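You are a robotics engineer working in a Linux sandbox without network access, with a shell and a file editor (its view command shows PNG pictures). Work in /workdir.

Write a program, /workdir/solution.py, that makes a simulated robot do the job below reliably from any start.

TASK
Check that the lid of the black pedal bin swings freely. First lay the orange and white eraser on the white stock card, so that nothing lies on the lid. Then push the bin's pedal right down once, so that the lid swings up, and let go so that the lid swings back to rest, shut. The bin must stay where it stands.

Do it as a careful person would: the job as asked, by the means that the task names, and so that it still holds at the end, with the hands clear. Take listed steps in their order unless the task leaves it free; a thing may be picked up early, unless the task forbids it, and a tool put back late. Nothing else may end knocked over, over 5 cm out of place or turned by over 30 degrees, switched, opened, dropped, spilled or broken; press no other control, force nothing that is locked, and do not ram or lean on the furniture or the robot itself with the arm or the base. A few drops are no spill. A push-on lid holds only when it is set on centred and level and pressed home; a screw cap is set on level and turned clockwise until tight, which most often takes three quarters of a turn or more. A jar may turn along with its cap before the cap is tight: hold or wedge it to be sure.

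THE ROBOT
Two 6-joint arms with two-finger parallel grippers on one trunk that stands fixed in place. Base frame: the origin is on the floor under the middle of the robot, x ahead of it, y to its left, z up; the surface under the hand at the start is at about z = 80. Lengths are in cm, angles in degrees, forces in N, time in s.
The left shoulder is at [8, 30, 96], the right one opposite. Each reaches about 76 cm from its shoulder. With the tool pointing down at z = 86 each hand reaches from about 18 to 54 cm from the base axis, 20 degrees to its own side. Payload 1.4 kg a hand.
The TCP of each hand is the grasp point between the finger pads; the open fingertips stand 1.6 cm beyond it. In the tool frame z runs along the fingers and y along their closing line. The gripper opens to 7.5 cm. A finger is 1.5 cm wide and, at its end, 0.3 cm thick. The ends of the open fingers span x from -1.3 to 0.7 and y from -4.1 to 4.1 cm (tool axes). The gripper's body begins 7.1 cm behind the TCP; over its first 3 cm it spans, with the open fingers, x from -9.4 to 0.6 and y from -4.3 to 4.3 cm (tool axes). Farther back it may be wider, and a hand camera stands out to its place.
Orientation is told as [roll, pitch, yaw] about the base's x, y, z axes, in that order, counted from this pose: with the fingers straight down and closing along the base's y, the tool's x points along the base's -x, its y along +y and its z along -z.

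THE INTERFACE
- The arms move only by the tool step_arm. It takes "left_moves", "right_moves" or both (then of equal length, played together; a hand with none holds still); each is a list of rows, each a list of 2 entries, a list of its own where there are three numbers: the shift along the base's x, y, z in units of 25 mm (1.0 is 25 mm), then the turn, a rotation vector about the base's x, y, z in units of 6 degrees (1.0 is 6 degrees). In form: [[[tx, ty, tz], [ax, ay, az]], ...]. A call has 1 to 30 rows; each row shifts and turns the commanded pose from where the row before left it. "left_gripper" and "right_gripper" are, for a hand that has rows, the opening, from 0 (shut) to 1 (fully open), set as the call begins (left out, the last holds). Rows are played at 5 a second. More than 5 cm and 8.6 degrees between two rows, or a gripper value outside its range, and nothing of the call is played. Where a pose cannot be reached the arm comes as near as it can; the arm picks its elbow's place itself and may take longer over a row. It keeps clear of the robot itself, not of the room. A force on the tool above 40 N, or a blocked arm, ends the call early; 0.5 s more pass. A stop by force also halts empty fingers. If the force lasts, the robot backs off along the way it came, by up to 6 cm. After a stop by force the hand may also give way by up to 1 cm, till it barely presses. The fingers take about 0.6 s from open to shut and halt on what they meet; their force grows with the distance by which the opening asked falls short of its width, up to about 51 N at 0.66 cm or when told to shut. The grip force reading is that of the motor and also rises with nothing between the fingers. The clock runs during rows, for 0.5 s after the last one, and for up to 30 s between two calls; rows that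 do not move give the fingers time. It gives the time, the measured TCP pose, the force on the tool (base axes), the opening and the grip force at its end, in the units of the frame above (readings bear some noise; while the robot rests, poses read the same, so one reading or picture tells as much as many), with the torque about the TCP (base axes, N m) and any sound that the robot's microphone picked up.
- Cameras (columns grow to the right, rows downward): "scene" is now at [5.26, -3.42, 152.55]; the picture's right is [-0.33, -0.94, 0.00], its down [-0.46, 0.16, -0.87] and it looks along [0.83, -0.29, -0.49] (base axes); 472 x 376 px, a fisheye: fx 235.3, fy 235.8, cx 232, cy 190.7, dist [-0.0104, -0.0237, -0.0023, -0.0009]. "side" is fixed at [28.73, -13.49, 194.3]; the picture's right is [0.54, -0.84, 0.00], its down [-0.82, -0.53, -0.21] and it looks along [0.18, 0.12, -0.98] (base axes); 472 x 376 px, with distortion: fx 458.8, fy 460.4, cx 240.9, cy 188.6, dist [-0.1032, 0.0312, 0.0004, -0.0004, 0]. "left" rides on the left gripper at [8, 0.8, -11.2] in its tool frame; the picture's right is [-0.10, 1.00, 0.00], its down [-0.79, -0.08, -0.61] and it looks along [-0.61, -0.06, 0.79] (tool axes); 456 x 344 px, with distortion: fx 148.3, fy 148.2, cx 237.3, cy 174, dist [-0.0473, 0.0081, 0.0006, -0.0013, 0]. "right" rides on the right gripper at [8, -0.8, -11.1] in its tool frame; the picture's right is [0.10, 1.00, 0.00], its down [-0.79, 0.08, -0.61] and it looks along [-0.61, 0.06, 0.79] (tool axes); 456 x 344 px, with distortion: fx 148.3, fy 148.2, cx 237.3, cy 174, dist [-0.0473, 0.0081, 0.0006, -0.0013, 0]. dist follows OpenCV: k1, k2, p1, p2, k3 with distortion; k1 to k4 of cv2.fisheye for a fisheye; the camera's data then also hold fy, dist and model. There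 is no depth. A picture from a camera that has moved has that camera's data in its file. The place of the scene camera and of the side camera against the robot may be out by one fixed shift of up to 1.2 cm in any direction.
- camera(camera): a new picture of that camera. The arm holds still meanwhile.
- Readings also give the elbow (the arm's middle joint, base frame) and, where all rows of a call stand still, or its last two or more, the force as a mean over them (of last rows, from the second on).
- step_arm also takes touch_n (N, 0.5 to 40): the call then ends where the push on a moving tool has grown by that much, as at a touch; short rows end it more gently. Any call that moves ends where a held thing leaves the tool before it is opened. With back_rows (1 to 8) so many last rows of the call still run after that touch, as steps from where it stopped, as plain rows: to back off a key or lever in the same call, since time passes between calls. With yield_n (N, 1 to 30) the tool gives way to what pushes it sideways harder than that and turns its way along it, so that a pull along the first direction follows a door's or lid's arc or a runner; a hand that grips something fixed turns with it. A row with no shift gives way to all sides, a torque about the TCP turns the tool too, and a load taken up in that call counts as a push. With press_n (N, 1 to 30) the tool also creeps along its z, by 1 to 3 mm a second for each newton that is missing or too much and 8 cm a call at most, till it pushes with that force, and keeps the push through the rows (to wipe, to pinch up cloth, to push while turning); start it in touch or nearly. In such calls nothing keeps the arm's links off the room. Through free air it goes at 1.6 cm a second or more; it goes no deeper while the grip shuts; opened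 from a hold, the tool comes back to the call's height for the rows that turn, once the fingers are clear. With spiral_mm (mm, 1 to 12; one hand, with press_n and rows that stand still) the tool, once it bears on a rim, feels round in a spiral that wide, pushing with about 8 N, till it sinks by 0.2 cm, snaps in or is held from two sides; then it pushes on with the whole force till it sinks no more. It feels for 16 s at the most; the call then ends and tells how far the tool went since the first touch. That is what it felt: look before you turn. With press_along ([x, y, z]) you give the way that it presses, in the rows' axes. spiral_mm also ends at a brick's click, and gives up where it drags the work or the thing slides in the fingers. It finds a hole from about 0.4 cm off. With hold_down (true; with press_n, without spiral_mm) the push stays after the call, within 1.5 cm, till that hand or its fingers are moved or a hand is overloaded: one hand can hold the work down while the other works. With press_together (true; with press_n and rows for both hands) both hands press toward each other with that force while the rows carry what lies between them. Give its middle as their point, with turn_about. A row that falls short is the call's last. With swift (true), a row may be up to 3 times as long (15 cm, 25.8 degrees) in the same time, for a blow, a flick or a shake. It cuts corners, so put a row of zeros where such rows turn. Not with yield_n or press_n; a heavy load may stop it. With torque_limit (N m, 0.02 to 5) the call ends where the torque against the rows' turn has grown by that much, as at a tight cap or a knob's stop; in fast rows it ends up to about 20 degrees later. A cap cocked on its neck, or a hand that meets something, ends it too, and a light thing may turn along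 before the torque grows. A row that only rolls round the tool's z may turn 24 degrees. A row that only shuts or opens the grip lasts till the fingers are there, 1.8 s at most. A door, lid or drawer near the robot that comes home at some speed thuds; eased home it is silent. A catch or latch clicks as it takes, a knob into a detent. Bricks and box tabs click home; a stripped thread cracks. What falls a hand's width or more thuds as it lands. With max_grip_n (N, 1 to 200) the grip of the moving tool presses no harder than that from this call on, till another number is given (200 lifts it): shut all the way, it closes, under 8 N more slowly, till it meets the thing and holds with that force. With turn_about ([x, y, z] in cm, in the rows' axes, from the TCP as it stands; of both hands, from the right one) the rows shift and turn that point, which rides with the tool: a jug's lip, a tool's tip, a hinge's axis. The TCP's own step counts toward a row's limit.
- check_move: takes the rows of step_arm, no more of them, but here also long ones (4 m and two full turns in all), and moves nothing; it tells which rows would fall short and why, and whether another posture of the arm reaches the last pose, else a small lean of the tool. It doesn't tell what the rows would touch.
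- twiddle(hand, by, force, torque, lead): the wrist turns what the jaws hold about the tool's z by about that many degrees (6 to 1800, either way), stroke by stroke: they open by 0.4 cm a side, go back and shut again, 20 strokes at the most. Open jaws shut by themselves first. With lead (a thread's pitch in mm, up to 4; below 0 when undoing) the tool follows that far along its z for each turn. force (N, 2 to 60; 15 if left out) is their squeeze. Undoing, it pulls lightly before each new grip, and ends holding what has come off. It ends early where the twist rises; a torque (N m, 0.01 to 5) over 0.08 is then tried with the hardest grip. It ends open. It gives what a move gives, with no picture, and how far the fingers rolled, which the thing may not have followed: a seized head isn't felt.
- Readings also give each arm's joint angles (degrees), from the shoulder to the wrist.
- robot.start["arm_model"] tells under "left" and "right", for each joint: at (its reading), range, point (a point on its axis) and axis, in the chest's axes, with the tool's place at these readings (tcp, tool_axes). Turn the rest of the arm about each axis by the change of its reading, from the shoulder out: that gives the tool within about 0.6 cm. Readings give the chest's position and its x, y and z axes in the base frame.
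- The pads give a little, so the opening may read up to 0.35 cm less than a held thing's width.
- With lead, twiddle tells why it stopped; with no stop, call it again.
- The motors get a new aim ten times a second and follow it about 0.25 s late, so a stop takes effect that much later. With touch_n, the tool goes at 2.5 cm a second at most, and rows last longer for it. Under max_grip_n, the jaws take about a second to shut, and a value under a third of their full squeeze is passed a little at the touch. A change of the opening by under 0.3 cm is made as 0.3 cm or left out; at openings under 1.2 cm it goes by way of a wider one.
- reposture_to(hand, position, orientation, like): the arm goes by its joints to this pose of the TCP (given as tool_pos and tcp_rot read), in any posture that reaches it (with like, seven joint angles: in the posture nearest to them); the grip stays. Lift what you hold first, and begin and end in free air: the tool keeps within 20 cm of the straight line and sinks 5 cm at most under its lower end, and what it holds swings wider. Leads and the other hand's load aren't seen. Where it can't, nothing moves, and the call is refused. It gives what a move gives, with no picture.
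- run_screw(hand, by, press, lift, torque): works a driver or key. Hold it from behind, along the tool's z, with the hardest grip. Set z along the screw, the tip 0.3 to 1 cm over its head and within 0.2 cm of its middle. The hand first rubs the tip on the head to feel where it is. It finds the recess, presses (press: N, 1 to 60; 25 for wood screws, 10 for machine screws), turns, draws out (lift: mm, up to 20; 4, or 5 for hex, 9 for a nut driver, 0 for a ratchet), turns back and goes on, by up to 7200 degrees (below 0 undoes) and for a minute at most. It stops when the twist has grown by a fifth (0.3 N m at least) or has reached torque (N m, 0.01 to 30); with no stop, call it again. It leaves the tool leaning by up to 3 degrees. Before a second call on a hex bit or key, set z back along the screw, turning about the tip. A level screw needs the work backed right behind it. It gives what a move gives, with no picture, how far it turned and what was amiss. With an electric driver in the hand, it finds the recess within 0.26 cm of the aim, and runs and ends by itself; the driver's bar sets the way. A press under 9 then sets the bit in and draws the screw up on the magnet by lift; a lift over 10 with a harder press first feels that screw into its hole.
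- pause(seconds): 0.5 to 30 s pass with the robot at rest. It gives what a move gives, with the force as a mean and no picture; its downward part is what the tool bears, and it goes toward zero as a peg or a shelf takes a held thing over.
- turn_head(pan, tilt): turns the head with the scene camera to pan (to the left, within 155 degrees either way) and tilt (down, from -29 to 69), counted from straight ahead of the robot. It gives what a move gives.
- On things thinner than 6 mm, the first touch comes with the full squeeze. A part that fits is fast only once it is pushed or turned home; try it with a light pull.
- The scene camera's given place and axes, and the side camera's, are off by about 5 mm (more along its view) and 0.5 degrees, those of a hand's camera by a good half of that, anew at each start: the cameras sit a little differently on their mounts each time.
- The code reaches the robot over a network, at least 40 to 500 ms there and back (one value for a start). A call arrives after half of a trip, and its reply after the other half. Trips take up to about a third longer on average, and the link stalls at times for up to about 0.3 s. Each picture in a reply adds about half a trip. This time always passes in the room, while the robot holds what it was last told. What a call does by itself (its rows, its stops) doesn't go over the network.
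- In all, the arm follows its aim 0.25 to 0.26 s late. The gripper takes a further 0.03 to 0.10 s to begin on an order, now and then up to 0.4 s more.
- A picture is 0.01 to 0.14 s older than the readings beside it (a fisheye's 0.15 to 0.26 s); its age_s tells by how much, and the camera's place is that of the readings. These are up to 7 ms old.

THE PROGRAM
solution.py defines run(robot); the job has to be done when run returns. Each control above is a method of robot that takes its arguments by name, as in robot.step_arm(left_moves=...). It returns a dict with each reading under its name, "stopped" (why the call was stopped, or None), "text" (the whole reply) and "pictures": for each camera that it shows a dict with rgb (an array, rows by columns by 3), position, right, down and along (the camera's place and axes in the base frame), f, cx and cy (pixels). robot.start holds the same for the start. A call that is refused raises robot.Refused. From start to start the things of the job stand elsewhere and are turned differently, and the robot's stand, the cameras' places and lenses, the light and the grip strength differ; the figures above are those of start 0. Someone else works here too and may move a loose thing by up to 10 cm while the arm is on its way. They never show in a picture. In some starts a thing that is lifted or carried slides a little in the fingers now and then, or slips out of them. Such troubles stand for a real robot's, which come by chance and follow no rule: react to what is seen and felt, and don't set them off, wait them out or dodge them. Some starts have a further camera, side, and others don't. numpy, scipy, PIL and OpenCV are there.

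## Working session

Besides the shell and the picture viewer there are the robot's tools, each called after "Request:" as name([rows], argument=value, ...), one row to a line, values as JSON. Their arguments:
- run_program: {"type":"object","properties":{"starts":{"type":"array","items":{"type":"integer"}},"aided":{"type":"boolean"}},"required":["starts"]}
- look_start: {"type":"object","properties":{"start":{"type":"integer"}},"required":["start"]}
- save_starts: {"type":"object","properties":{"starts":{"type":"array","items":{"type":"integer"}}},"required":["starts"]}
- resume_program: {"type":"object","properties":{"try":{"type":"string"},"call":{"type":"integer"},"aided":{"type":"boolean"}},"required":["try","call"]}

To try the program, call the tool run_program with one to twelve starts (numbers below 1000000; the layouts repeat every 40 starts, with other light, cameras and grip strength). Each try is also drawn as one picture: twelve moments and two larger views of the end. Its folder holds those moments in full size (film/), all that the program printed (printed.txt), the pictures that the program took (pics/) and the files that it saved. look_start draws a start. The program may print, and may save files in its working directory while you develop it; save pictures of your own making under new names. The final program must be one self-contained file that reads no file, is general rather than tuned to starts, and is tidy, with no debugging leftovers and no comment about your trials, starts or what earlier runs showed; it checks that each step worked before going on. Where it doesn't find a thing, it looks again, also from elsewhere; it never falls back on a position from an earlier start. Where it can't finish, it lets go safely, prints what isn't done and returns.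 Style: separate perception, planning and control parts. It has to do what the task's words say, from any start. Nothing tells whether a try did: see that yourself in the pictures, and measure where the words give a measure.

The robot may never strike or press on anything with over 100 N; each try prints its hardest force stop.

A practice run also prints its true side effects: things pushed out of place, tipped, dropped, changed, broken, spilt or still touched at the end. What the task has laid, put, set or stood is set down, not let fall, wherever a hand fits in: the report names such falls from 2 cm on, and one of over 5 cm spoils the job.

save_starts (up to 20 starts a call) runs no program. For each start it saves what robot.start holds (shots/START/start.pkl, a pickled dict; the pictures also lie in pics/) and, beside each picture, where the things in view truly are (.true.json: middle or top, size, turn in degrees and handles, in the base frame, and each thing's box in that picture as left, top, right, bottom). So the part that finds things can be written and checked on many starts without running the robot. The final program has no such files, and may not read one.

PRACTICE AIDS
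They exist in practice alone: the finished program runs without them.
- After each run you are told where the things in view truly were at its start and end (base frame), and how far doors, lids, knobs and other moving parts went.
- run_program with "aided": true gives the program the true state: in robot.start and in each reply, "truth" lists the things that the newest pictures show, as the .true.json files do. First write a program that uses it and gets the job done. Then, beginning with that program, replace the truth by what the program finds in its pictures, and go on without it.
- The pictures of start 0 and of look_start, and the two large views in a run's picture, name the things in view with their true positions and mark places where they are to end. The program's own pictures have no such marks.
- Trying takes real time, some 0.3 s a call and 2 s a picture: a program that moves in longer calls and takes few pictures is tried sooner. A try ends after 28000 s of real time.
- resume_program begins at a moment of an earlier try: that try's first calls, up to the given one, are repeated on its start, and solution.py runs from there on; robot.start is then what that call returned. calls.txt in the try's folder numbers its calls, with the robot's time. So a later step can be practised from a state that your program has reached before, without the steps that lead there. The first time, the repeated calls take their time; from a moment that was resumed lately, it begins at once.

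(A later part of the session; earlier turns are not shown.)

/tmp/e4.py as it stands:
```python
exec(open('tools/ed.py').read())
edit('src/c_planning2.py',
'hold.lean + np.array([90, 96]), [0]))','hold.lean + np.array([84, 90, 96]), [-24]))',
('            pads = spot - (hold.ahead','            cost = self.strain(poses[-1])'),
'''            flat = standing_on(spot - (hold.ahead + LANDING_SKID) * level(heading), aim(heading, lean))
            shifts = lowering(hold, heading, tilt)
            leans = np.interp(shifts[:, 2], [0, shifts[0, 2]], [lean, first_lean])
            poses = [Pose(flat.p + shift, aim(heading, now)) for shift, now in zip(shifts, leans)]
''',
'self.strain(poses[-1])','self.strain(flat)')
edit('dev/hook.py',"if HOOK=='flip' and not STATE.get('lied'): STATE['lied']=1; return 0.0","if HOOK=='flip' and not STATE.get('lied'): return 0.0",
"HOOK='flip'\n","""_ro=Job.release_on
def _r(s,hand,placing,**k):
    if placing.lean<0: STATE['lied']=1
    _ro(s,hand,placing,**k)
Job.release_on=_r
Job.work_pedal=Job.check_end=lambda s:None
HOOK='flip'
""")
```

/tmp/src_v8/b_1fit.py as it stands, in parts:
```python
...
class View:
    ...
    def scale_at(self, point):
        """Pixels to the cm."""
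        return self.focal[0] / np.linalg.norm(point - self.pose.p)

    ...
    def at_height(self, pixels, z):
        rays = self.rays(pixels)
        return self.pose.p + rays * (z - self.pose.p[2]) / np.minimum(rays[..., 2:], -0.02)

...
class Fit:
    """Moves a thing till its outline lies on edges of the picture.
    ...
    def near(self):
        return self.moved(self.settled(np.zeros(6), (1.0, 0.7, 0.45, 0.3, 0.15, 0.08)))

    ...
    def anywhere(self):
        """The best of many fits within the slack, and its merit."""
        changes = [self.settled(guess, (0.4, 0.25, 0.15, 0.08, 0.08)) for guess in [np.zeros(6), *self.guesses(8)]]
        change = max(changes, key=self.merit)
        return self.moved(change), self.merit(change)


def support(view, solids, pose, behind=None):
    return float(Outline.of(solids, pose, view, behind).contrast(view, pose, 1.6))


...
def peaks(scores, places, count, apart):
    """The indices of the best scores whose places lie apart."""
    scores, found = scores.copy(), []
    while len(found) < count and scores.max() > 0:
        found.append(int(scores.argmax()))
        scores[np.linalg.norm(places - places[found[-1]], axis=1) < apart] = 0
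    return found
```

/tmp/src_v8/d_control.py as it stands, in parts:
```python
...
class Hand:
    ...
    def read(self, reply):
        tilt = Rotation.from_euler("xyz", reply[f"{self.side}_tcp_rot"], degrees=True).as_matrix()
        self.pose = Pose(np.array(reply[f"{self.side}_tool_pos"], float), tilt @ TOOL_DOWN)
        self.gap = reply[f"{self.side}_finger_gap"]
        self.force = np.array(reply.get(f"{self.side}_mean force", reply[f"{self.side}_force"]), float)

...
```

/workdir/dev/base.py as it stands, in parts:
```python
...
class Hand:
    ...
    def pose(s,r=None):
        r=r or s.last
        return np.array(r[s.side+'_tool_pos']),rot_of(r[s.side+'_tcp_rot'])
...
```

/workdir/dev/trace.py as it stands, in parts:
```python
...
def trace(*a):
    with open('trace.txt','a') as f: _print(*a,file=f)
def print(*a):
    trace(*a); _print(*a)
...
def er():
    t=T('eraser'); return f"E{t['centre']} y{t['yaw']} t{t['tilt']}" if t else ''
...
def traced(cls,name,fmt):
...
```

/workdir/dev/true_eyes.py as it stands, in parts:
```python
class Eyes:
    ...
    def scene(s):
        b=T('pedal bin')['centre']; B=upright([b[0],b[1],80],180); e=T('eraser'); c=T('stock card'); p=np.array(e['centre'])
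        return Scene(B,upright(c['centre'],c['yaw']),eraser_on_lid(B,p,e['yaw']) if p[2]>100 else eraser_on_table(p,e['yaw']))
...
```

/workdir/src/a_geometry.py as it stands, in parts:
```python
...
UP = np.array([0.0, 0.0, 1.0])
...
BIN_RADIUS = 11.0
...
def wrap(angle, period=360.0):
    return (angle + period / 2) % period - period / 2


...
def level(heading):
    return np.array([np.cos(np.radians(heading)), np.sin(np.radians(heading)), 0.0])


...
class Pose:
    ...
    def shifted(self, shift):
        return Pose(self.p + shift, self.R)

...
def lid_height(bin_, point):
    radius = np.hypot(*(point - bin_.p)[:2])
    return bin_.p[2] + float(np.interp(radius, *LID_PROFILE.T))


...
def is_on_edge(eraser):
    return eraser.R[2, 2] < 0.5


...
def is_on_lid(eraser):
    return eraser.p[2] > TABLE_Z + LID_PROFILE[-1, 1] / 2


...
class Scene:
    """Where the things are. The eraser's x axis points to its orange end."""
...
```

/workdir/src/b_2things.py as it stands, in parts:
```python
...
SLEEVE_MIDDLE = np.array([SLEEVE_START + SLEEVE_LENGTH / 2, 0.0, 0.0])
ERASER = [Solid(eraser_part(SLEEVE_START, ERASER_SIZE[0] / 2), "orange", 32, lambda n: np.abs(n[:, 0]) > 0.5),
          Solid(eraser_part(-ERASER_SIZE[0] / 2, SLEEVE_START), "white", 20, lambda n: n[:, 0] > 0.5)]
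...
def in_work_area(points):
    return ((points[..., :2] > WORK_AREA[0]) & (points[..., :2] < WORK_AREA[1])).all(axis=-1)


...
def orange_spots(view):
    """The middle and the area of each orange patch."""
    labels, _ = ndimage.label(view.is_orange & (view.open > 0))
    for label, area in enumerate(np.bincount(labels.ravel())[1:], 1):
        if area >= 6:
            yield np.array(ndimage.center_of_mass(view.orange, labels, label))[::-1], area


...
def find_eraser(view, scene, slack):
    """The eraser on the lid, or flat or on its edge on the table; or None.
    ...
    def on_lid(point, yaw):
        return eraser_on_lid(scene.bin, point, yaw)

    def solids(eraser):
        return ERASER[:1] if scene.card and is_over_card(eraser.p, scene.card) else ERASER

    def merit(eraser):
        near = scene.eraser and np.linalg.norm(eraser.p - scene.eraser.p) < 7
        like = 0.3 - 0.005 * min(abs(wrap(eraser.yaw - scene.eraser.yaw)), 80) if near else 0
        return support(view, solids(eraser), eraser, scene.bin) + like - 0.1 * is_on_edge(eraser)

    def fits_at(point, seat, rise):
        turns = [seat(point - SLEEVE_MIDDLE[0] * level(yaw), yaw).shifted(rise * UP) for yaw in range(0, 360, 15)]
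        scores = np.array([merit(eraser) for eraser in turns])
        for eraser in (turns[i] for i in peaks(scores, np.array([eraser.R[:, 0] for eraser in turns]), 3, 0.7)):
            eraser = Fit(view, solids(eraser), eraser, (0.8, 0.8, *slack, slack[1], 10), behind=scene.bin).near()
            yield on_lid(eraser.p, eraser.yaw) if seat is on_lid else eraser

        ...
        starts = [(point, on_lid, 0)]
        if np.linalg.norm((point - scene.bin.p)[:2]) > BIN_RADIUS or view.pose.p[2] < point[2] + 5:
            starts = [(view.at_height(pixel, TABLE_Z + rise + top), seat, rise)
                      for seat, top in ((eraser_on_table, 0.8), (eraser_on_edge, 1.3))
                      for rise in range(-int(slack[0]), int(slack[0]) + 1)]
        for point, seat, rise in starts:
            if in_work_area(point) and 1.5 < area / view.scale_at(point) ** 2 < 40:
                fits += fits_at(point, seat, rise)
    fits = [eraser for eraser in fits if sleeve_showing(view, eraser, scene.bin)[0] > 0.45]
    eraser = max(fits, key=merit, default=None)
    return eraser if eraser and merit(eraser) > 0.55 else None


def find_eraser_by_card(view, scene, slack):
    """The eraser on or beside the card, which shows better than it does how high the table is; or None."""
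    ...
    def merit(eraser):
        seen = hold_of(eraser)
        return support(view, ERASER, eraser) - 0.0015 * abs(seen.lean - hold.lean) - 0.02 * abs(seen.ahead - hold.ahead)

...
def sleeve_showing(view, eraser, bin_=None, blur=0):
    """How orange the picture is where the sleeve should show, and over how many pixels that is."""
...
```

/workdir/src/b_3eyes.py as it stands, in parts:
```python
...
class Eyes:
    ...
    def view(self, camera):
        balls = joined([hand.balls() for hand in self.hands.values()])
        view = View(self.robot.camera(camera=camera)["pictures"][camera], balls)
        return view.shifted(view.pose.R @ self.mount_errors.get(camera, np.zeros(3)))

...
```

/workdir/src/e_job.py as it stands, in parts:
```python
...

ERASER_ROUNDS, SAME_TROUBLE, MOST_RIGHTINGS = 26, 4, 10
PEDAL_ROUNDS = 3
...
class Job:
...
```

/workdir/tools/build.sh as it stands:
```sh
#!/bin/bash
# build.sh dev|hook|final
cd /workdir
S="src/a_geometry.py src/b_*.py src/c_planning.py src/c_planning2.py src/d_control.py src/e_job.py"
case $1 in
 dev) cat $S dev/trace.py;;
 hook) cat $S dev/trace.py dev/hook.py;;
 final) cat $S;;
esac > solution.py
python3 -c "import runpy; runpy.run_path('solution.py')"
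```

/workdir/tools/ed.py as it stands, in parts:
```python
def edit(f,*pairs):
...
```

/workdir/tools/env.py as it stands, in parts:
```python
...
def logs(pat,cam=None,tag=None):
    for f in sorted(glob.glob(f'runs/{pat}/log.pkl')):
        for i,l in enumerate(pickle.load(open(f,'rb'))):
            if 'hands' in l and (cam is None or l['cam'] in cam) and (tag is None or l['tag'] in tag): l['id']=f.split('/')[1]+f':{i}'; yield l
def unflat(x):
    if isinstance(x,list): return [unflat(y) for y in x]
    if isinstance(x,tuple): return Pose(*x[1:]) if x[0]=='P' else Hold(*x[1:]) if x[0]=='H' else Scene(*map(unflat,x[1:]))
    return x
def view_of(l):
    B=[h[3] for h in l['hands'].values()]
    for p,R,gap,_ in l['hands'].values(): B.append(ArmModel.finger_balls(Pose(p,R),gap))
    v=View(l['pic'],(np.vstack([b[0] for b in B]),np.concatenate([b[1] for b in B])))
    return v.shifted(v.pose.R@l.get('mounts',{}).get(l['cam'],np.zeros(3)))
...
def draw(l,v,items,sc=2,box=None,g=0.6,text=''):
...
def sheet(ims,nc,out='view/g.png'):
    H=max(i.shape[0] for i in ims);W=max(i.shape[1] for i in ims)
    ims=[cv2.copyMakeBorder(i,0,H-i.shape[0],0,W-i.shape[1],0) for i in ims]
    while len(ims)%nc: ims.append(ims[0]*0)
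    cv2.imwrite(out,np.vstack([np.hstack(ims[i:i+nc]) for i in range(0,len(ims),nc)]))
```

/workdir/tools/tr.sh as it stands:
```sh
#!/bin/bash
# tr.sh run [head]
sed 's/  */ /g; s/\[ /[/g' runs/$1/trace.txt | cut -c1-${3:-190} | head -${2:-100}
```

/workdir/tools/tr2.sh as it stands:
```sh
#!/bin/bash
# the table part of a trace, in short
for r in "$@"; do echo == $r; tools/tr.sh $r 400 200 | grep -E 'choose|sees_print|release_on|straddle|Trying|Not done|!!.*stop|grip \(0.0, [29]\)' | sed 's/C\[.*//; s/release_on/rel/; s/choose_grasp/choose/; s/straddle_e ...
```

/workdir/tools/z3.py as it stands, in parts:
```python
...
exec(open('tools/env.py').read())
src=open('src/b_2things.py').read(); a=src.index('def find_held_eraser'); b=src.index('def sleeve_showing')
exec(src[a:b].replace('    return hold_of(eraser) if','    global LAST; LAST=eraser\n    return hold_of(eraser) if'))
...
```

```bash
cd /workdir; cat > tools/e5.py <<'E'
exec(open('tools/env.py').read())
ims=[]
for i in sys.argv[1:]:
    l=next(l for l in logs(i.split(':')[0]) if l['id']==i)
    sc=Scene(*[unflat(x) for x in l['args'][0][1:]]); v=view_of(l)
    e=find_eraser_by_card(v,sc,(1.0,2.5)) or find_eraser(v,sc,(1.0,2.5)); t=l['truth']['eraser']
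    h=l['hands'][l['cam']]
    print(l['id'],'cam',v.pose.p.round(1),'true',t['centre'],t['yaw'],t['tilt'],'prior',sc.eraser.p.round(1),'fit',e and (e.p.round(1),round(e.yaw),bool(is_on_edge(e)),round(support(v,ERASER,e),2)))
    ims.append(draw(l,v,[(ERASER,e,(0,255,0))],sc=1.6,box=(110,20,350,230)))
sheet(ims,3)
E
python3 tools/e5.py 038_start2:43 038_start2:47 039_start7:54 039_start4:49 039_start4:66 039_start4:72
```

```text
038_start2:43 cam [24.9 28.9 88. ] true [34.6, 26.5, 81.1] 162.0 90 prior [37.2 25.8 80.1] fit (array([39.9, 24.9, 79. ]), -16, False, 0.7)
038_start2:47 cam [24.9 29.1 88.2] true [34.6, 26.5, 81.1] 162.0 90 prior [37.2 26.3 80.2] fit (array([39.9, 25.2, 78.9]), -18, False, 0.68)
039_start7:54 cam [25.9 22.7 87.9] true [37.7, 24.4, 81.1] -169.0 90 prior [38.5 24.4 81. ] fit (array([44.7, 24.9, 78.8]), 10, False, 0.71)
039_start4:49 cam [30.7 27.8 84.6] true [40.9, 23.1, 80.6] -11.0 0 prior [42.8 22.1 80.8] fit (array([45. , 20.4, 80.8]), 164, False, 0.68)
039_start4:66 cam [31.3 28.5 85.2] true [40.9, 23.1, 80.6] -11.0 0 prior [43.1 21.8 81.1] fit (array([43.5, 21. , 80.8]), 160, False, 0.61)
039_start4:72 cam [27.7 24.8 85. ] true [40.9, 23.3, 80.6] -7.0 0 prior [41.  22.8 81.6] fit (array([51.3, 20.5, 80. ]), 78, False, 0.62)
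```

View /workdir/view/g.png

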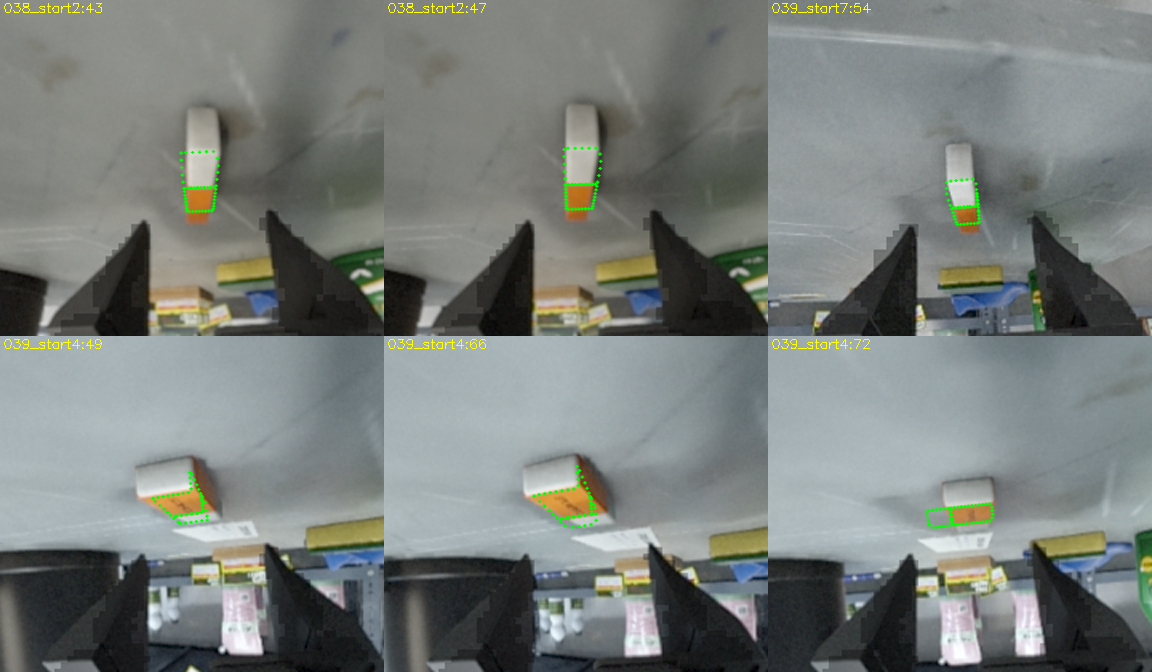

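```bash
cd /workdir; python3 - <<'E'
exec(open('tools/ed.py').read())
edit('src/b_2things.py',
 ("    def merit(eraser):\n        near = scene.eraser","    def fits_at("),
'''    def merit(eraser):
        off = np.linalg.norm(eraser.p - scene.eraser.p) if scene.eraser else np.inf
        like = 0.4 - 0.04 * off - 0.005 * min(abs(wrap(eraser.yaw - scene.eraser.yaw)), 80) if off < 7 else 0
        return support(view, solids(eraser), eraser, scene.bin) + like - 0.05 * is_on_edge(eraser)

''')
E
python3 tools/e4.py /tmp/e4c.pkl '03[2-9]*' '02[3-6]*'; cat > tools/e6.py <<'E'
exec(open('tools/env.py').read())
for i in sys.argv[1:]:
    l=next(l for l in logs(i.split(':')[0]) if l['id']==i)
    sc=Scene(*[unflat(x) for x in l['args'][0][1:]]); v=view_of(l); t=l['truth']['eraser']
    print(i,t['centre'],t['yaw'],t['tilt'],'prior',sc.eraser.p.round(1))
    seat=eraser_on_edge if t['tilt']>45 else eraser_on_table
    for rise in (-1,0,1,2):
        e0=seat(t['centre'],t['yaw']+180).shifted(rise*UP)
        e,m=Fit(v,ERASER,e0,(1.5,1.5,1,2.5,2.5,10)).anywhere()
        print('   ',rise,e.p.round(1),round(e.yaw),round(m,2),round(support(v,ERASER,e),2),round(sleeve_showing(v,e)[0],2))
E
python3 tools/e6.py 038_start2:43 039_start7:54 039_start4:49 039_start4:72
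```

```text
353 none 0
high 196 err [0.7 1.3 1.6 3.2] yaw [1. 3. 4. 4.] edge wrong 1 support [0.56 0.7  0.78 0.95] t 0.46
low 157 err [ 0.6  1.3  1.9 10.8] yaw [ 1.  3.  4. 85.] edge wrong 0 support [0.38 0.63 0.77 0.98] t 0.46
[('035_start7:31', np.False_, array([ 2.2, -2.3, -1.2]), -2, np.True_, 0.88), ('037_start11:20', np.True_, array([-1.8, -2.1, -0. ]), 2, np.True_, 0.93), ('039_start4:66', np.True_, array([ 2.6, -2.1,  0.2]), -9, np.True_, 0.61), ('039_start4:72', np.True_, array([10.4, -2.8, -0.6]), 85, np.True_, 0.62)]
038_start2:43 [34.6, 26.5, 81.1] 162.0 90 prior [37.2 25.8 80.1]
    -1 [35.1 26.2 81.5] -20 0.57 0.76 0.85
    0 [35.  26.2 81.5] -20 0.58 0.76 0.85
    1 [35.  26.2 81.5] -20 0.58 0.76 0.85
    2 [35.  26.2 81.5] -20 0.57 0.76 0.84
039_start7:54 [37.7, 24.4, 81.1] -169.0 90 prior [38.5 24.4 81. ]
    -1 [38.4 24.2 81.3] 10 0.57 0.73 0.78
    0 [38.3 24.2 81.4] 10 0.57 0.73 0.78
    1 [38.2 24.2 81.4] 10 0.57 0.73 0.78
    2 [38.2 24.2 81.4] 10 0.55 0.73 0.78
039_start4:49 [40.9, 23.1, 80.6] -11.0 0 prior [42.8 22.1 80.8]
    -1 [41.6 22.3 81.5] 167 0.49 0.66 0.81
    0 [41.5 22.4 81.6] 167 0.5 0.66 0.81
    1 [41.4 22.4 81.6] 167 0.5 0.66 0.81
    2 [41.3 22.5 81.6] 167 0.5 0.66 0.8
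039_start4:72 [40.9, 23.3, 80.6] -7.0 0 prior [41.  22.8 81.6]
    -1 [41.2 23.  81.9] 173 0.63 0.84 0.78
    0 [41.2 23.  81.9] 173 0.65 0.84 0.78
    1 [41.1 23.  81.9] 173 0.66 0.84 0.78
    2 [41.1 23.  81.9] 173 0.65 0.83 0.78
```

```bash
cd /workdir; cp src/b_2things.py /tmp/b2_rises.py; python3 - <<'E'
exec(open('tools/ed.py').read())
edit('src/b_2things.py',
 ("    def fits_at(point, seat, rise):","    fits = [eraser for eraser in fits if sleeve_showing"),
'''    def fit(eraser, spread):
        return Fit(view, solids(eraser), eraser, (spread, spread, *slack, slack[1], 10), behind=scene.bin)

    def fits_at(point, seat):
        turns = [seat(point - SLEEVE_MIDDLE[0] * level(yaw), yaw) for yaw in range(0, 360, 15)]
        scores = np.array([merit(eraser) for eraser in turns])
        for index in peaks(scores, np.array([eraser.R[:, 0] for eraser in turns]), 3, 0.7):
            eraser = fit(turns[index], 0.8).near()
            yield on_lid(eraser.p, eraser.yaw) if seat is on_lid else eraser

    fits, seats = [], (eraser_on_table, eraser_on_edge)
    if scene.eraser and not is_on_lid(scene.eraser):
        fits += [fit(seat(scene.eraser.p, scene.eraser.yaw), 1.5).anywhere()[0] for seat in seats]
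    for pixel, area in orange_spots(view):
        point = view.at_height(pixel, lid_height(scene.bin, scene.bin.p) + 0.5)
        for _ in range(3):
            point = view.at_height(pixel, lid_height(scene.bin, point) + 0.8)
        starts = [(point, on_lid)]
        if np.linalg.norm((point - scene.bin.p)[:2]) > BIN_RADIUS or view.pose.p[2] < point[2] + 5:
            starts = [(view.at_height(pixel, seat(point, 0).p[2] + 0.2), seat) for seat in seats]
        for point, seat in starts:
            if in_work_area(point) and 1.5 < area / view.scale_at(point) ** 2 < 40:
                fits += fits_at(point, seat)
''')
E
python3 tools/e4.py /tmp/e4d.pkl '03[2-9]*' '02[3-6]*'
```

```text
353 none 0
high 196 err [0.7 1.2 1.4 2.3] yaw [1.   3.   3.15 4.  ] edge wrong 1 support [0.56 0.71 0.78 0.94] t 0.54
low 157 err [0.6 1.  1.8 3.3] yaw [1. 3. 4. 9.] edge wrong 0 support [0.42 0.65 0.77 0.98] t 0.54
[('033_start0:17', np.True_, array([ 2.4,  1.2, -0.7]), 0, np.True_, 0.75), ('039_start4:66', np.True_, array([ 2.6, -2.1,  0.2]), -9, np.True_, 0.61)]
```

```bash
cd /workdir; cat > dev/hook.py <<'E'


# ---- development only: tip the eraser once by a roll, then forget where it lies
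traced(Eyes,'sees_print',lambda s,r,h,sc:f"{r} edge {is_on_edge(sc.eraser)} "+er())
_pd=print_depth
def print_depth(v,e):
    return _pd(v,e) if STATE.get('rolls') else 0.0
_co=Job.close_on
def _c(s,hand,hold):
    _co(s,hand,hold)
    if not STATE.get('hooked'): STATE['hooked']=1; s.face_up=None
Job.close_on=_c
_ro=Job.roll_eraser
def _r(s,hand,grasp):
    e0=er()
    try: _ro(s,hand,grasp); trace('ROLL ok',e0,er())
    except Setback as e: trace('ROLL FAIL',e0,er(),str(e)[:50]); raise
    STATE['rolls']=STATE.get('rolls',0)+1
    if STATE['rolls']==1: s.laid=None; s.rightings=0
Job.roll_eraser=_r
Job.work_pedal=Job.check_end=lambda s:None
E
tools/build.sh hook; sed -i 's/release_on|straddle/ lower |ROLL|straddle/' tools/tr2.sh
```

```text
(no output)
```

Request:
run_program(starts=[2,5,13,21], aided=true)

```text
start 2: the program ran to its end; ended at 714 s after 397 calls; force stops 0; side effects: none; picture: runs/040_start2/film.png
truly, at the start (base frame, cm): eraser middle [51.7, -17.8, 119.4], turned 1.0 degrees; stock card middle [32.7, 2.3, 80.0], turned -180.0 degrees; pedal middle [36.5, -15.0, 83.9], turned to -0.0 degrees (shut 0.0, open 6.0); sponge middle [58.0, 28.0, 81.6]; spray bottle middle [57.5, 43.0, 93.5], turned -70.0 degrees; pedal bin middle [50.0, -15.0, 97.2], turned -90.0 degrees; spray bottle trigger middle [56.2, 46.4, 102.5], turned to -0.0 degrees (shut 0.0, open 20.0); ink pad middle [67.0, -34.0, 80.8], turned -90.0 degrees; microfibre cloth middle [76.2, 32.7, 81.9], its own corners [[80.3, 43.1, 80.3], [85.8, 30.3, 80.3], [68.9, 25.5, 80.3], [76.5, 38.3, 84.5]], 32% lying open; pedal bin lid middle [49.9, -15.0, 116.3], turned to -0.0 degrees (shut 0.0, open 94.0); price card middle [75.3, 10.0, 84.4], turned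 -90.0 degrees
truly, at the end (base frame, cm): eraser middle [32.8, 1.7, 80.7], turned 164.0 degrees; stock card middle [32.7, 2.3, 80.0], turned -180.0 degrees; pedal middle [36.5, -15.0, 83.9], turned to -0.0 degrees (shut 0.0, open 6.0); spray bottle trigger middle [56.2, 46.4, 102.5], turned to -0.0 degrees (shut 0.0, open 20.0); spray bottle middle [57.5, 43.0, 93.5], turned -70.0 degrees; rubber stamp middle [58.0, -43.0, 83.9], turned -90.0 degrees; pedal bin middle [50.0, -15.0, 97.2], turned -90.0 degrees; sponge middle [58.0, 28.0, 81.6]; pedal bin lid middle [49.9, -15.0, 116.3], turned to -0.0 degrees (shut 0.0, open 94.0); ink pad middle [67.0, -34.0, 80.8], turned -90.0 degrees
truly, parts that move: pedal turns from 0 (shut) to 6 (open) degrees: -0 at the start, -0 to -0 on the way, -0 at the end; spray bottle trigger turns from 0 (shut) to 20 (open) degrees: -0 at the start, -0 to -0 on the way, -0 at the end; pedal bin lid turns from 0 (shut) to 94 (open) degrees: -0 at the start, -0 to -0 on the way, -0 at the end
Trying again: the eraser isn't where it was.
Trying again: the left arm stopped: stopped in row 6 (left hand): the held thing left the tool; the commanded pose is now the measured one.
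Trying again: the left arm stopped: stopped in row 6 (left hand): the held thing left the tool; the commanded pose is now the measured one.
Done: the eraser lies on the card, and the lid swung up and fell shut again.

start 5: the program ran to its end; ended at 686 s after 414 calls; force stops 0; side effects: none; picture: runs/040_start5/film.png
truly, at the start (base frame, cm): eraser middle [54.7, -7.4, 119.4], turned 127.0 degrees; stock card middle [53.2, 17.5, 80.0], turned 36.0 degrees; pedal middle [41.5, -10.0, 83.9], turned to -0.0 degrees (shut 0.0, open 6.0); sponge middle [63.0, 33.0, 81.6]; pedal bin middle [55.0, -10.0, 97.2], turned -90.0 degrees; rubber stamp middle [63.0, -38.0, 83.9], turned -90.0 degrees; spray bottle middle [62.5, 48.0, 93.5], turned -70.0 degrees; ink pad middle [72.0, -29.0, 80.8], turned -90.0 degrees; spray bottle trigger middle [61.2, 51.4, 102.5], turned to -0.0 degrees (shut 0.0, open 20.0); pedal bin lid middle [54.9, -10.0, 116.3], turned to -0.0 degrees (shut 0.0, open 94.0); microfibre cloth middle [81.2, 37.7, 81.9], its own corners [[85.3, 48.1, 80.3], [90.8, 35.3, 80.3], [73.9, 30.5, 80.3], [81.5, 43.3, 84.5]], 32% lying open; label roll middle [83.0, -29.0, 83.1], turned -90.0 degrees; price card middle [80.3, 15.0, 84.4], turned -90.0 degrees; print key middle [71.2, -61.6, 85.2], slid to -0.0 (shut 0.0, open 0.3)
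truly, at the end (base frame, cm): eraser middle [52.5, 17.5, 80.7], turned -166.0 degrees; stock card middle [53.1, 17.9, 80.0], turned 36.0 degrees; pedal middle [41.5, -10.0, 83.9], turned to -0.0 degrees (shut 0.0, open 6.0); spray bottle trigger middle [61.2, 51.4, 102.5], turned to -0.0 degrees (shut 0.0, open 20.0); spray bottle middle [62.5, 48.0, 93.5], turned -70.0 degrees; rubber stamp middle [63.0, -38.0, 83.9], turned -90.0 degrees; sponge middle [63.0, 33.0, 81.6]; pedal bin middle [55.0, -10.0, 97.2], turned -90.0 degrees; pedal bin lid middle [54.9, -10.0, 116.3], turned to -0.0 degrees (shut 0.0, open 94.0); ink pad middle [72.0, -29.0, 80.8], turned -90.0 degrees
truly, parts that move: pedal turns from 0 (shut) to 6 (open) degrees: -0 at the start, -0 to -0 on the way, -0 at the end; spray bottle trigger turns from 0 (shut) to 20 (open) degrees: -0 at the start, -0 to -0 on the way, -0 at the end; pedal bin lid turns from 0 (shut) to 94 (open) degrees: -0 at the start, -0 to -0 on the way, -0 at the end; print key slides from 0 (shut) to 3 (open) mm: -0 at the start, -0 to -0 on the way, -0 at the end
Trying again: the left arm stopped: stopped in row 12 (left hand): the held thing left the tool; the commanded pose is now the measured one.
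Trying again: the left arm stopped: stopped in row 5 (left hand): the held thing left the tool; the commanded pose is now the measured one.
Done: the eraser lies on the card, and the lid swung up and fell shut again.

start 13: the program ran to its end; ended at 491 s after 298 calls; force stops 0; side effects: none; picture: runs/040_start13/film.png
truly, at the start (base frame, cm): eraser middle [63.9, -16.2, 119.3], turned 89.0 degrees; stock card middle [52.3, 9.7, 80.0], turned -130.0 degrees; pedal middle [46.5, -15.0, 83.9], turned to -0.0 degrees (shut 0.0, open 6.0); pedal bin middle [60.0, -15.0, 97.2], turned -90.0 degrees; sponge middle [68.0, 28.0, 81.6]; spray bottle middle [67.5, 43.0, 93.5], turned -70.0 degrees; rubber stamp middle [68.0, -43.0, 83.9], turned -90.0 degrees; spray bottle trigger middle [66.2, 46.4, 102.5], turned to -0.0 degrees (shut 0.0, open 20.0); ink pad middle [77.0, -34.0, 80.8], turned -90.0 degrees; pedal bin lid middle [59.9, -15.0, 116.3], turned to -0.0 degrees (shut 0.0, open 94.0)
truly, at the end (base frame, cm): eraser middle [51.5, 9.0, 80.7], turned 30.0 degrees; stock card middle [52.3, 9.7, 80.0], turned -130.0 degrees; pedal middle [46.5, -15.0, 83.9], turned to -0.0 degrees (shut 0.0, open 6.0); spray bottle trigger middle [66.2, 46.4, 102.5], turned to -0.0 degrees (shut 0.0, open 20.0); spray bottle middle [67.5, 43.0, 93.5], turned -70.0 degrees; pedal bin middle [60.0, -15.0, 97.2], turned -90.0 degrees; pedal bin lid middle [59.9, -15.0, 116.3], turned to -0.0 degrees (shut 0.0, open 94.0); rubber stamp middle [68.0, -43.0, 83.9], turned -90.0 degrees; sponge middle [68.0, 28.0, 81.6]
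truly, parts that move: pedal turns from 0 (shut) to 6 (open) degrees: -0 at the start, -0 to -0 on the way, -0 at the end; spray bottle trigger turns from 0 (shut) to 20 (open) degrees: -0 at the start, -0 to -0 on the way, -0 at the end; pedal bin lid turns from 0 (shut) to 94 (open) degrees: -0 at the start, -0 to -0 on the way, -0 at the end
Done: the eraser lies on the card, and the lid swung up and fell shut again.

start 21: the program ran to its end; ended at 607 s after 380 calls; force stops 0; side effects: none; picture: runs/040_start21/film.png
truly, at the start (base frame, cm): eraser middle [57.8, -11.4, 119.4], turned 153.0 degrees; stock card middle [59.1, 11.8, 80.0], turned -61.0 degrees; pedal middle [46.5, -10.0, 83.9], turned to -0.0 degrees (shut 0.0, open 6.0); pedal bin middle [60.0, -10.0, 97.2], turned -90.0 degrees; sponge middle [68.0, 33.0, 81.6]; rubber stamp middle [68.0, -38.0, 83.9], turned -90.0 degrees; spray bottle middle [67.5, 48.0, 93.5], turned -70.0 degrees; ink pad middle [77.0, -29.0, 80.8], turned -90.0 degrees; spray bottle trigger middle [66.2, 51.4, 102.5], turned to -0.0 degrees (shut 0.0, open 20.0); pedal bin lid middle [59.9, -10.0, 116.3], turned to -0.0 degrees (shut 0.0, open 94.0)
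truly, at the end (base frame, cm): eraser middle [59.8, 12.4, 80.7], turned 146.0 degrees; stock card middle [59.9, 12.1, 80.0], turned -61.0 degrees; pedal middle [46.5, -10.0, 83.9], turned to -0.0 degrees (shut 0.0, open 6.0); spray bottle middle [67.5, 48.0, 93.5], turned -70.0 degrees; rubber stamp middle [68.0, -38.0, 83.9], turned -90.0 degrees; sponge middle [68.0, 33.0, 81.6]; pedal bin middle [60.0, -10.0, 97.2], turned -90.0 degrees; pedal bin lid middle [59.9, -10.0, 116.3], turned to -0.0 degrees (shut 0.0, open 94.0)
truly, parts that move: pedal turns from 0 (shut) to 6 (open) degrees: -0 at the start, -0 to -0 on the way, -0 at the end; spray bottle trigger turns from 0 (shut) to 20 (open) degrees: -0 at the start, -0 to -0 on the way, -0 at the end; pedal bin lid turns from 0 (shut) to 94 (open) degrees: -0 at the start, -0 to -0 on the way, -0 at the end
Trying again: the left arm stopped: stopped in row 6 (left hand): the held thing left the tool; the commanded pose is now the measured one.
Trying again: the left arm stopped: stopped in row 6 (left hand): the held thing left the tool; the commanded pose is now the measured one.
Trying again: the fingers didn't get down beside the eraser.
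Done: the eraser lies on the card, and the lid swung up and fell shut again.
```

```bash
cd /workdir; for r in runs/040_*; do echo == $r; grep -E 'ROLL|sees_print|Trying|Not done| lower ' $r/trace.txt | sed 's/stopped in row/row/; s/(.* hand): the held.*one/slip/; s/ C\[.*//' | cut -c1-110; done
```

```text
== runs/040_start13
 121.3 lower h-19 l12 c4.8 [42.8  2.  80.6] E[42.2, 0.6, 80.6] y-20.0 t0
 136.6 sees_print False edge False E[42.2, 0.6, 80.6] y-20.0 t0
 191.1 lower h43 l45 c0.7 [42.8  2.  80.6] E[44.2, 2.9, 81.1] y-48.0 t90
ROLL ok E[42.2, 0.6, 80.6] y-20.0 t0 E[44.2, 2.9, 81.1] y-48.0 t90
 204.6 sees_print False edge True E[44.0, 3.1, 81.1] y-48.0 t90
 254.0 lower h-25 l36 c0.4 [42.8 20.1 80.6] E[41.9, 20.8, 81.1] y-26.0 t90
 312.2 lower h65 l45 c0.1 [42.8 20.1 80.6] E[43.1, 20.4, 80.6] y-27.0 t180
ROLL ok E[41.9, 20.8, 81.1] y-26.0 t90 E[43.1, 20.4, 80.6] y-27.0 t180
 324.1 sees_print False edge False E[42.7, 20.6, 80.6] y-27.0 t180
 369.7 lower h65 l45 c0.1 [42.8 20.1 80.6] E[43.3, 20.8, 81.1] y-26.0 t90
ROLL ok E[42.7, 20.6, 80.6] y-27.0 t180 E[43.3, 20.8, 81.1] y-26.0 t90
 380.7 sees_print False edge True E[42.9, 21.1, 81.1] y-26.0 t90
 427.6 lower h65 l45 c0.1 [42.8 20.1 80.6] E[43.1, 20.5, 80.6] y-29.0 t0
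ROLL ok E[42.9, 21.1, 81.1] y-26.0 t90 E[43.1, 20.5, 80.6] y-29.0 t0
 438.6 sees_print True edge False E[42.7, 20.6, 80.6] y-29.0 t0
 485.2 lower h26 l18 c0.7 [52.6  9.2 80.6] E[51.5, 9.0, 80.7] y30.0 t0
== runs/040_start2
Trying again: the eraser isn't where it was.
 110.6 lower h81 l42 c2.9 [33.3 19.4 80.6] E[32.8, 20.4, 80.6] y81.0 t0
 128.2 sees_print False edge False E[32.8, 20.4, 80.6] y81.0 t0
 181.3 lower h59 l45 c1.8 [33.3 19.4 80.6] E[34.1, 20.8, 81.1] y149.0 t90
ROLL ok E[32.8, 20.4, 80.6] y81.0 t0 E[34.1, 20.8, 81.1] y149.0 t90
 193.4 sees_print False edge True E[34.0, 20.9, 81.1] y149.0 t90
 240.4 lower h-40 l36 c1.2 [33.3 14.4 80.6] E[32.9, 15.8, 81.1] y141.0 t90
ROLL FAIL E[32.9, 15.8, 81.1] y141.0 t90 E[33.5, 15.5, 81.1] y138.0 t90 the left arm stopped: row 6 (left hand
Trying again: the left arm stopped: row 6 slip.
 298.9 sees_print False edge True E[33.5, 15.5, 81.1] y138.0 t90
 347.3 lower h-28 l36 c1.2 [38.3 19.4 80.6] E[37.1, 20.6, 81.1] y153.0 t90
 412.1 lower h62 l45 c0.1 [38.3 19.4 80.6] E[39.1, 20.0, 80.6] y146.0 t180
ROLL ok E[37.1, 20.6, 81.1] y153.0 t90 E[39.1, 20.0, 80.6] y146.0 t180
 423.7 sees_print False edge False E[39.1, 20.0, 80.6] y146.0 t180
 475.5 lower h62 l45 c0.2 [38.3 19.4 80.6] E[39.9, 21.0, 81.1] y152.0 t90
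ROLL ok E[39.1, 20.0, 80.6] y146.0 t180 E[39.9, 21.0, 81.1] y152.0 t90
 486.5 sees_print False edge True E[39.6, 21.2, 81.1] y151.0 t90
ROLL FAIL E[39.6, 21.2, 81.1] y151.0 t90 E[39.3, 21.2, 81.1] y150.0 t90 the left arm stopped: row 6 (left hand
Trying again: the left arm stopped: row 6 slip.
 525.5 sees_print False edge True E[39.3, 21.2, 81.1] y150.0 t90
 578.5 lower h-31 l30 c0.8 [33.3 19.4 80.6] E[32.6, 20.4, 81.1] y150.0 t90
 642.0 lower h59 l45 c0.1 [33.3 19.4 80.6] E[34.0, 20.1, 80.6] y145.0 t0
ROLL ok E[32.6, 20.4, 81.1] y150.0 t90 E[34.0, 20.1, 80.6] y145.0 t0
 654.4 sees_print True edge False E[33.9, 20.2, 80.6] y146.0 t0
 707.3 lower h-17 l30 c0.4 [32.7  1.  80.6] E[32.8, 1.7, 80.7] y164.0 t0
== runs/040_start21
  77.7 lower h-18 l42 c1.7 [42.6 24.8 80.6] E[42.1, 25.1, 80.6] y166.0 t0
  88.9 sees_print False edge False E[42.1, 25.1, 80.6] y166.0 t0
ROLL FAIL E[42.1, 25.1, 80.6] y166.0 t0 E[42.4, 24.7, 80.6] y-169.0 t0 the left arm stopped: row 6 (left hand)
Trying again: the left arm stopped: row 6 slip.
 127.0 sees_print False edge False E[42.4, 24.7, 80.6] y-169.0 t0
 174.9 lower h-32 l36 c0.5 [42.6 14.9 80.6] E[41.9, 15.4, 80.6] y153.0 t0
 235.4 lower h58 l45 c0.0 [42.6 14.9 80.6] E[43.8, 15.8, 81.1] y151.0 t90
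ROLL ok E[41.9, 15.4, 80.6] y153.0 t0 E[43.8, 15.8, 81.1] y151.0 t90
 247.3 sees_print False edge True E[43.8, 15.8, 81.1] y151.0 t90
 294.8 lower h-18 l36 c0.3 [42.6 24.8 80.6] E[41.8, 24.8, 81.1] y166.0 t90
ROLL FAIL E[41.8, 24.8, 81.1] y166.0 t90 E[41.2, 23.2, 80.6] y161.0 t180 the left arm stopped: row 6 (left han
Trying again: the left arm stopped: row 6 slip.
 343.9 sees_print False edge False E[41.2, 23.2, 80.6] y161.0 t180
 390.9 lower h-38 l36 c0.5 [42.6 10.8 80.6] E[42.1, 11.3, 80.6] y147.0 t180
Trying again: the fingers didn't get down beside the eraser.
 485.0 lower h52 l45 c0.0 [42.6 10.8 80.6] E[44.2, 12.3, 81.1] y149.0 t90
ROLL ok E[42.0, 11.0, 80.6] y148.0 t180 E[44.2, 12.3, 81.1] y149.0 t90
 496.4 sees_print False edge True E[44.2, 12.3, 81.1] y149.0 t90
 544.6 lower h52 l45 c0.1 [42.6 10.8 80.6] E[43.7, 11.8, 80.6] y146.0 t0
ROLL ok E[43.9, 12.4, 81.1] y150.0 t90 E[43.7, 11.8, 80.6] y146.0 t0
 555.8 sees_print True edge False E[43.7, 11.8, 80.6] y146.0 t0
 600.2 lower h-39 l42 c0.4 [59.9 11.9 80.6] E[59.8, 12.4, 80.7] y146.0 t0
== runs/040_start5
  83.9 lower h-17 l42 c1.4 [42.4 25.7 80.6] E[42.8, 25.5, 80.6] y161.0 t0
  95.5 sees_print False edge False E[42.8, 25.5, 80.6] y161.0 t0
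ROLL FAIL E[38.1, 23.6, 80.6] y161.0 t0 E[39.3, 26.9, 80.6] y157.0 t0 the left arm stopped: row 12 (left hand
Trying again: the left arm stopped: row 12 slip.
 154.9 sees_print False edge False E[39.3, 26.9, 80.6] y157.0 t0
 207.9 lower h-17 l36 c0.9 [42.4 25.7 80.6] E[42.0, 25.9, 80.6] y162.0 t0
ROLL FAIL E[42.0, 25.9, 80.6] y162.0 t0 E[41.6, 25.9, 80.6] y168.0 t0 the left arm stopped: row 5 (left hand)
Trying again: the left arm stopped: row 5 slip.
 262.9 sees_print False edge False E[41.6, 25.9, 80.6] y168.0 t0
 316.1 lower h-17 l36 c0.9 [42.4 25.7 80.6] E[42.0, 25.9, 80.6] y161.0 t0
 374.8 lower h73 l45 c0.0 [42.4 25.7 80.6] E[42.5, 25.8, 81.1] y167.0 t90
ROLL ok E[42.0, 25.9, 80.6] y161.0 t0 E[42.5, 25.8, 81.1] y167.0 t90
 385.4 sees_print False edge True E[42.5, 25.8, 81.1] y167.0 t90
 438.3 lower h-17 l36 c0.9 [42.4 25.7 80.6] E[42.3, 25.9, 81.1] y161.0 t90
 495.1 lower h73 l45 c0.0 [42.4 25.7 80.6] E[42.4, 25.5, 80.6] y163.0 t180
ROLL ok E[42.3, 25.9, 81.1] y161.0 t90 E[42.4, 25.5, 80.6] y163.0 t180
 505.5 sees_print False edge False E[42.4, 25.5, 80.6] y163.0 t180
 555.0 lower h73 l45 c0.0 [42.4 25.7 80.6] E[42.6, 25.9, 81.1] y167.0 t90
ROLL ok E[42.4, 25.5, 80.6] y163.0 t180 E[42.6, 25.9, 81.1] y167.0 t90
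 565.2 sees_print False edge True E[42.6, 25.9, 81.1] y167.0 t90
 618.1 lower h73 l45 c0.1 [42.4 25.7 80.6] E[42.5, 25.3, 80.6] y166.0 t0
ROLL ok E[42.6, 25.9, 81.1] y167.0 t90 E[42.5, 25.3, 80.6] y166.0 t0
 630.0 sees_print True edge False E[42.5, 25.3, 80.6] y166.0 t0
 679.5 lower h16 l30 c0.4 [53.1 17.9 80.6] E[52.5, 17.5, 80.7] y-166.0 t0
```

```bash
cd /workdir; sed -i 's/MOST_RIGHTINGS = 26, 4, 10/MOST_RIGHTINGS = 30, 4, 14/' src/e_job.py; tools/build.sh final; cp -r src /tmp/src_v9; awk 'length>120{print FILENAME": "FNR}' solution.py; python3 -m pyflakes solution.py 2>&1 | head; python3 - <<'E'
import ast,re
s=open('/workdir/solution.py').read(); t=ast.parse(s)
names=set()
for n in ast.walk(t):
    if isinstance(n,(ast.FunctionDef,ast.ClassDef)): names.add(n.name)
    if isinstance(n,ast.Name) and isinstance(n.ctx,ast.Store): names.add(n.id)
    if isinstance(n,ast.Attribute) and isinstance(n.ctx,ast.Store): names.add(n.attr)
    if isinstance(n,ast.alias): names.add((n.asname or n.name).split('.')[0])
    if isinstance(n,ast.arg): names.add(n.arg)
print('used once:',[n for n in names if len(re.findall(r'\b'+n+r'\b',s))<2])
print(len(s.splitlines()),'lines;',[w for w in ('truth','pickle','open(','trace','start0','debug') if w in s])
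E
```

```text
python3.13: No module named pyflakes
used once: ['run']
1817 lines; []
```

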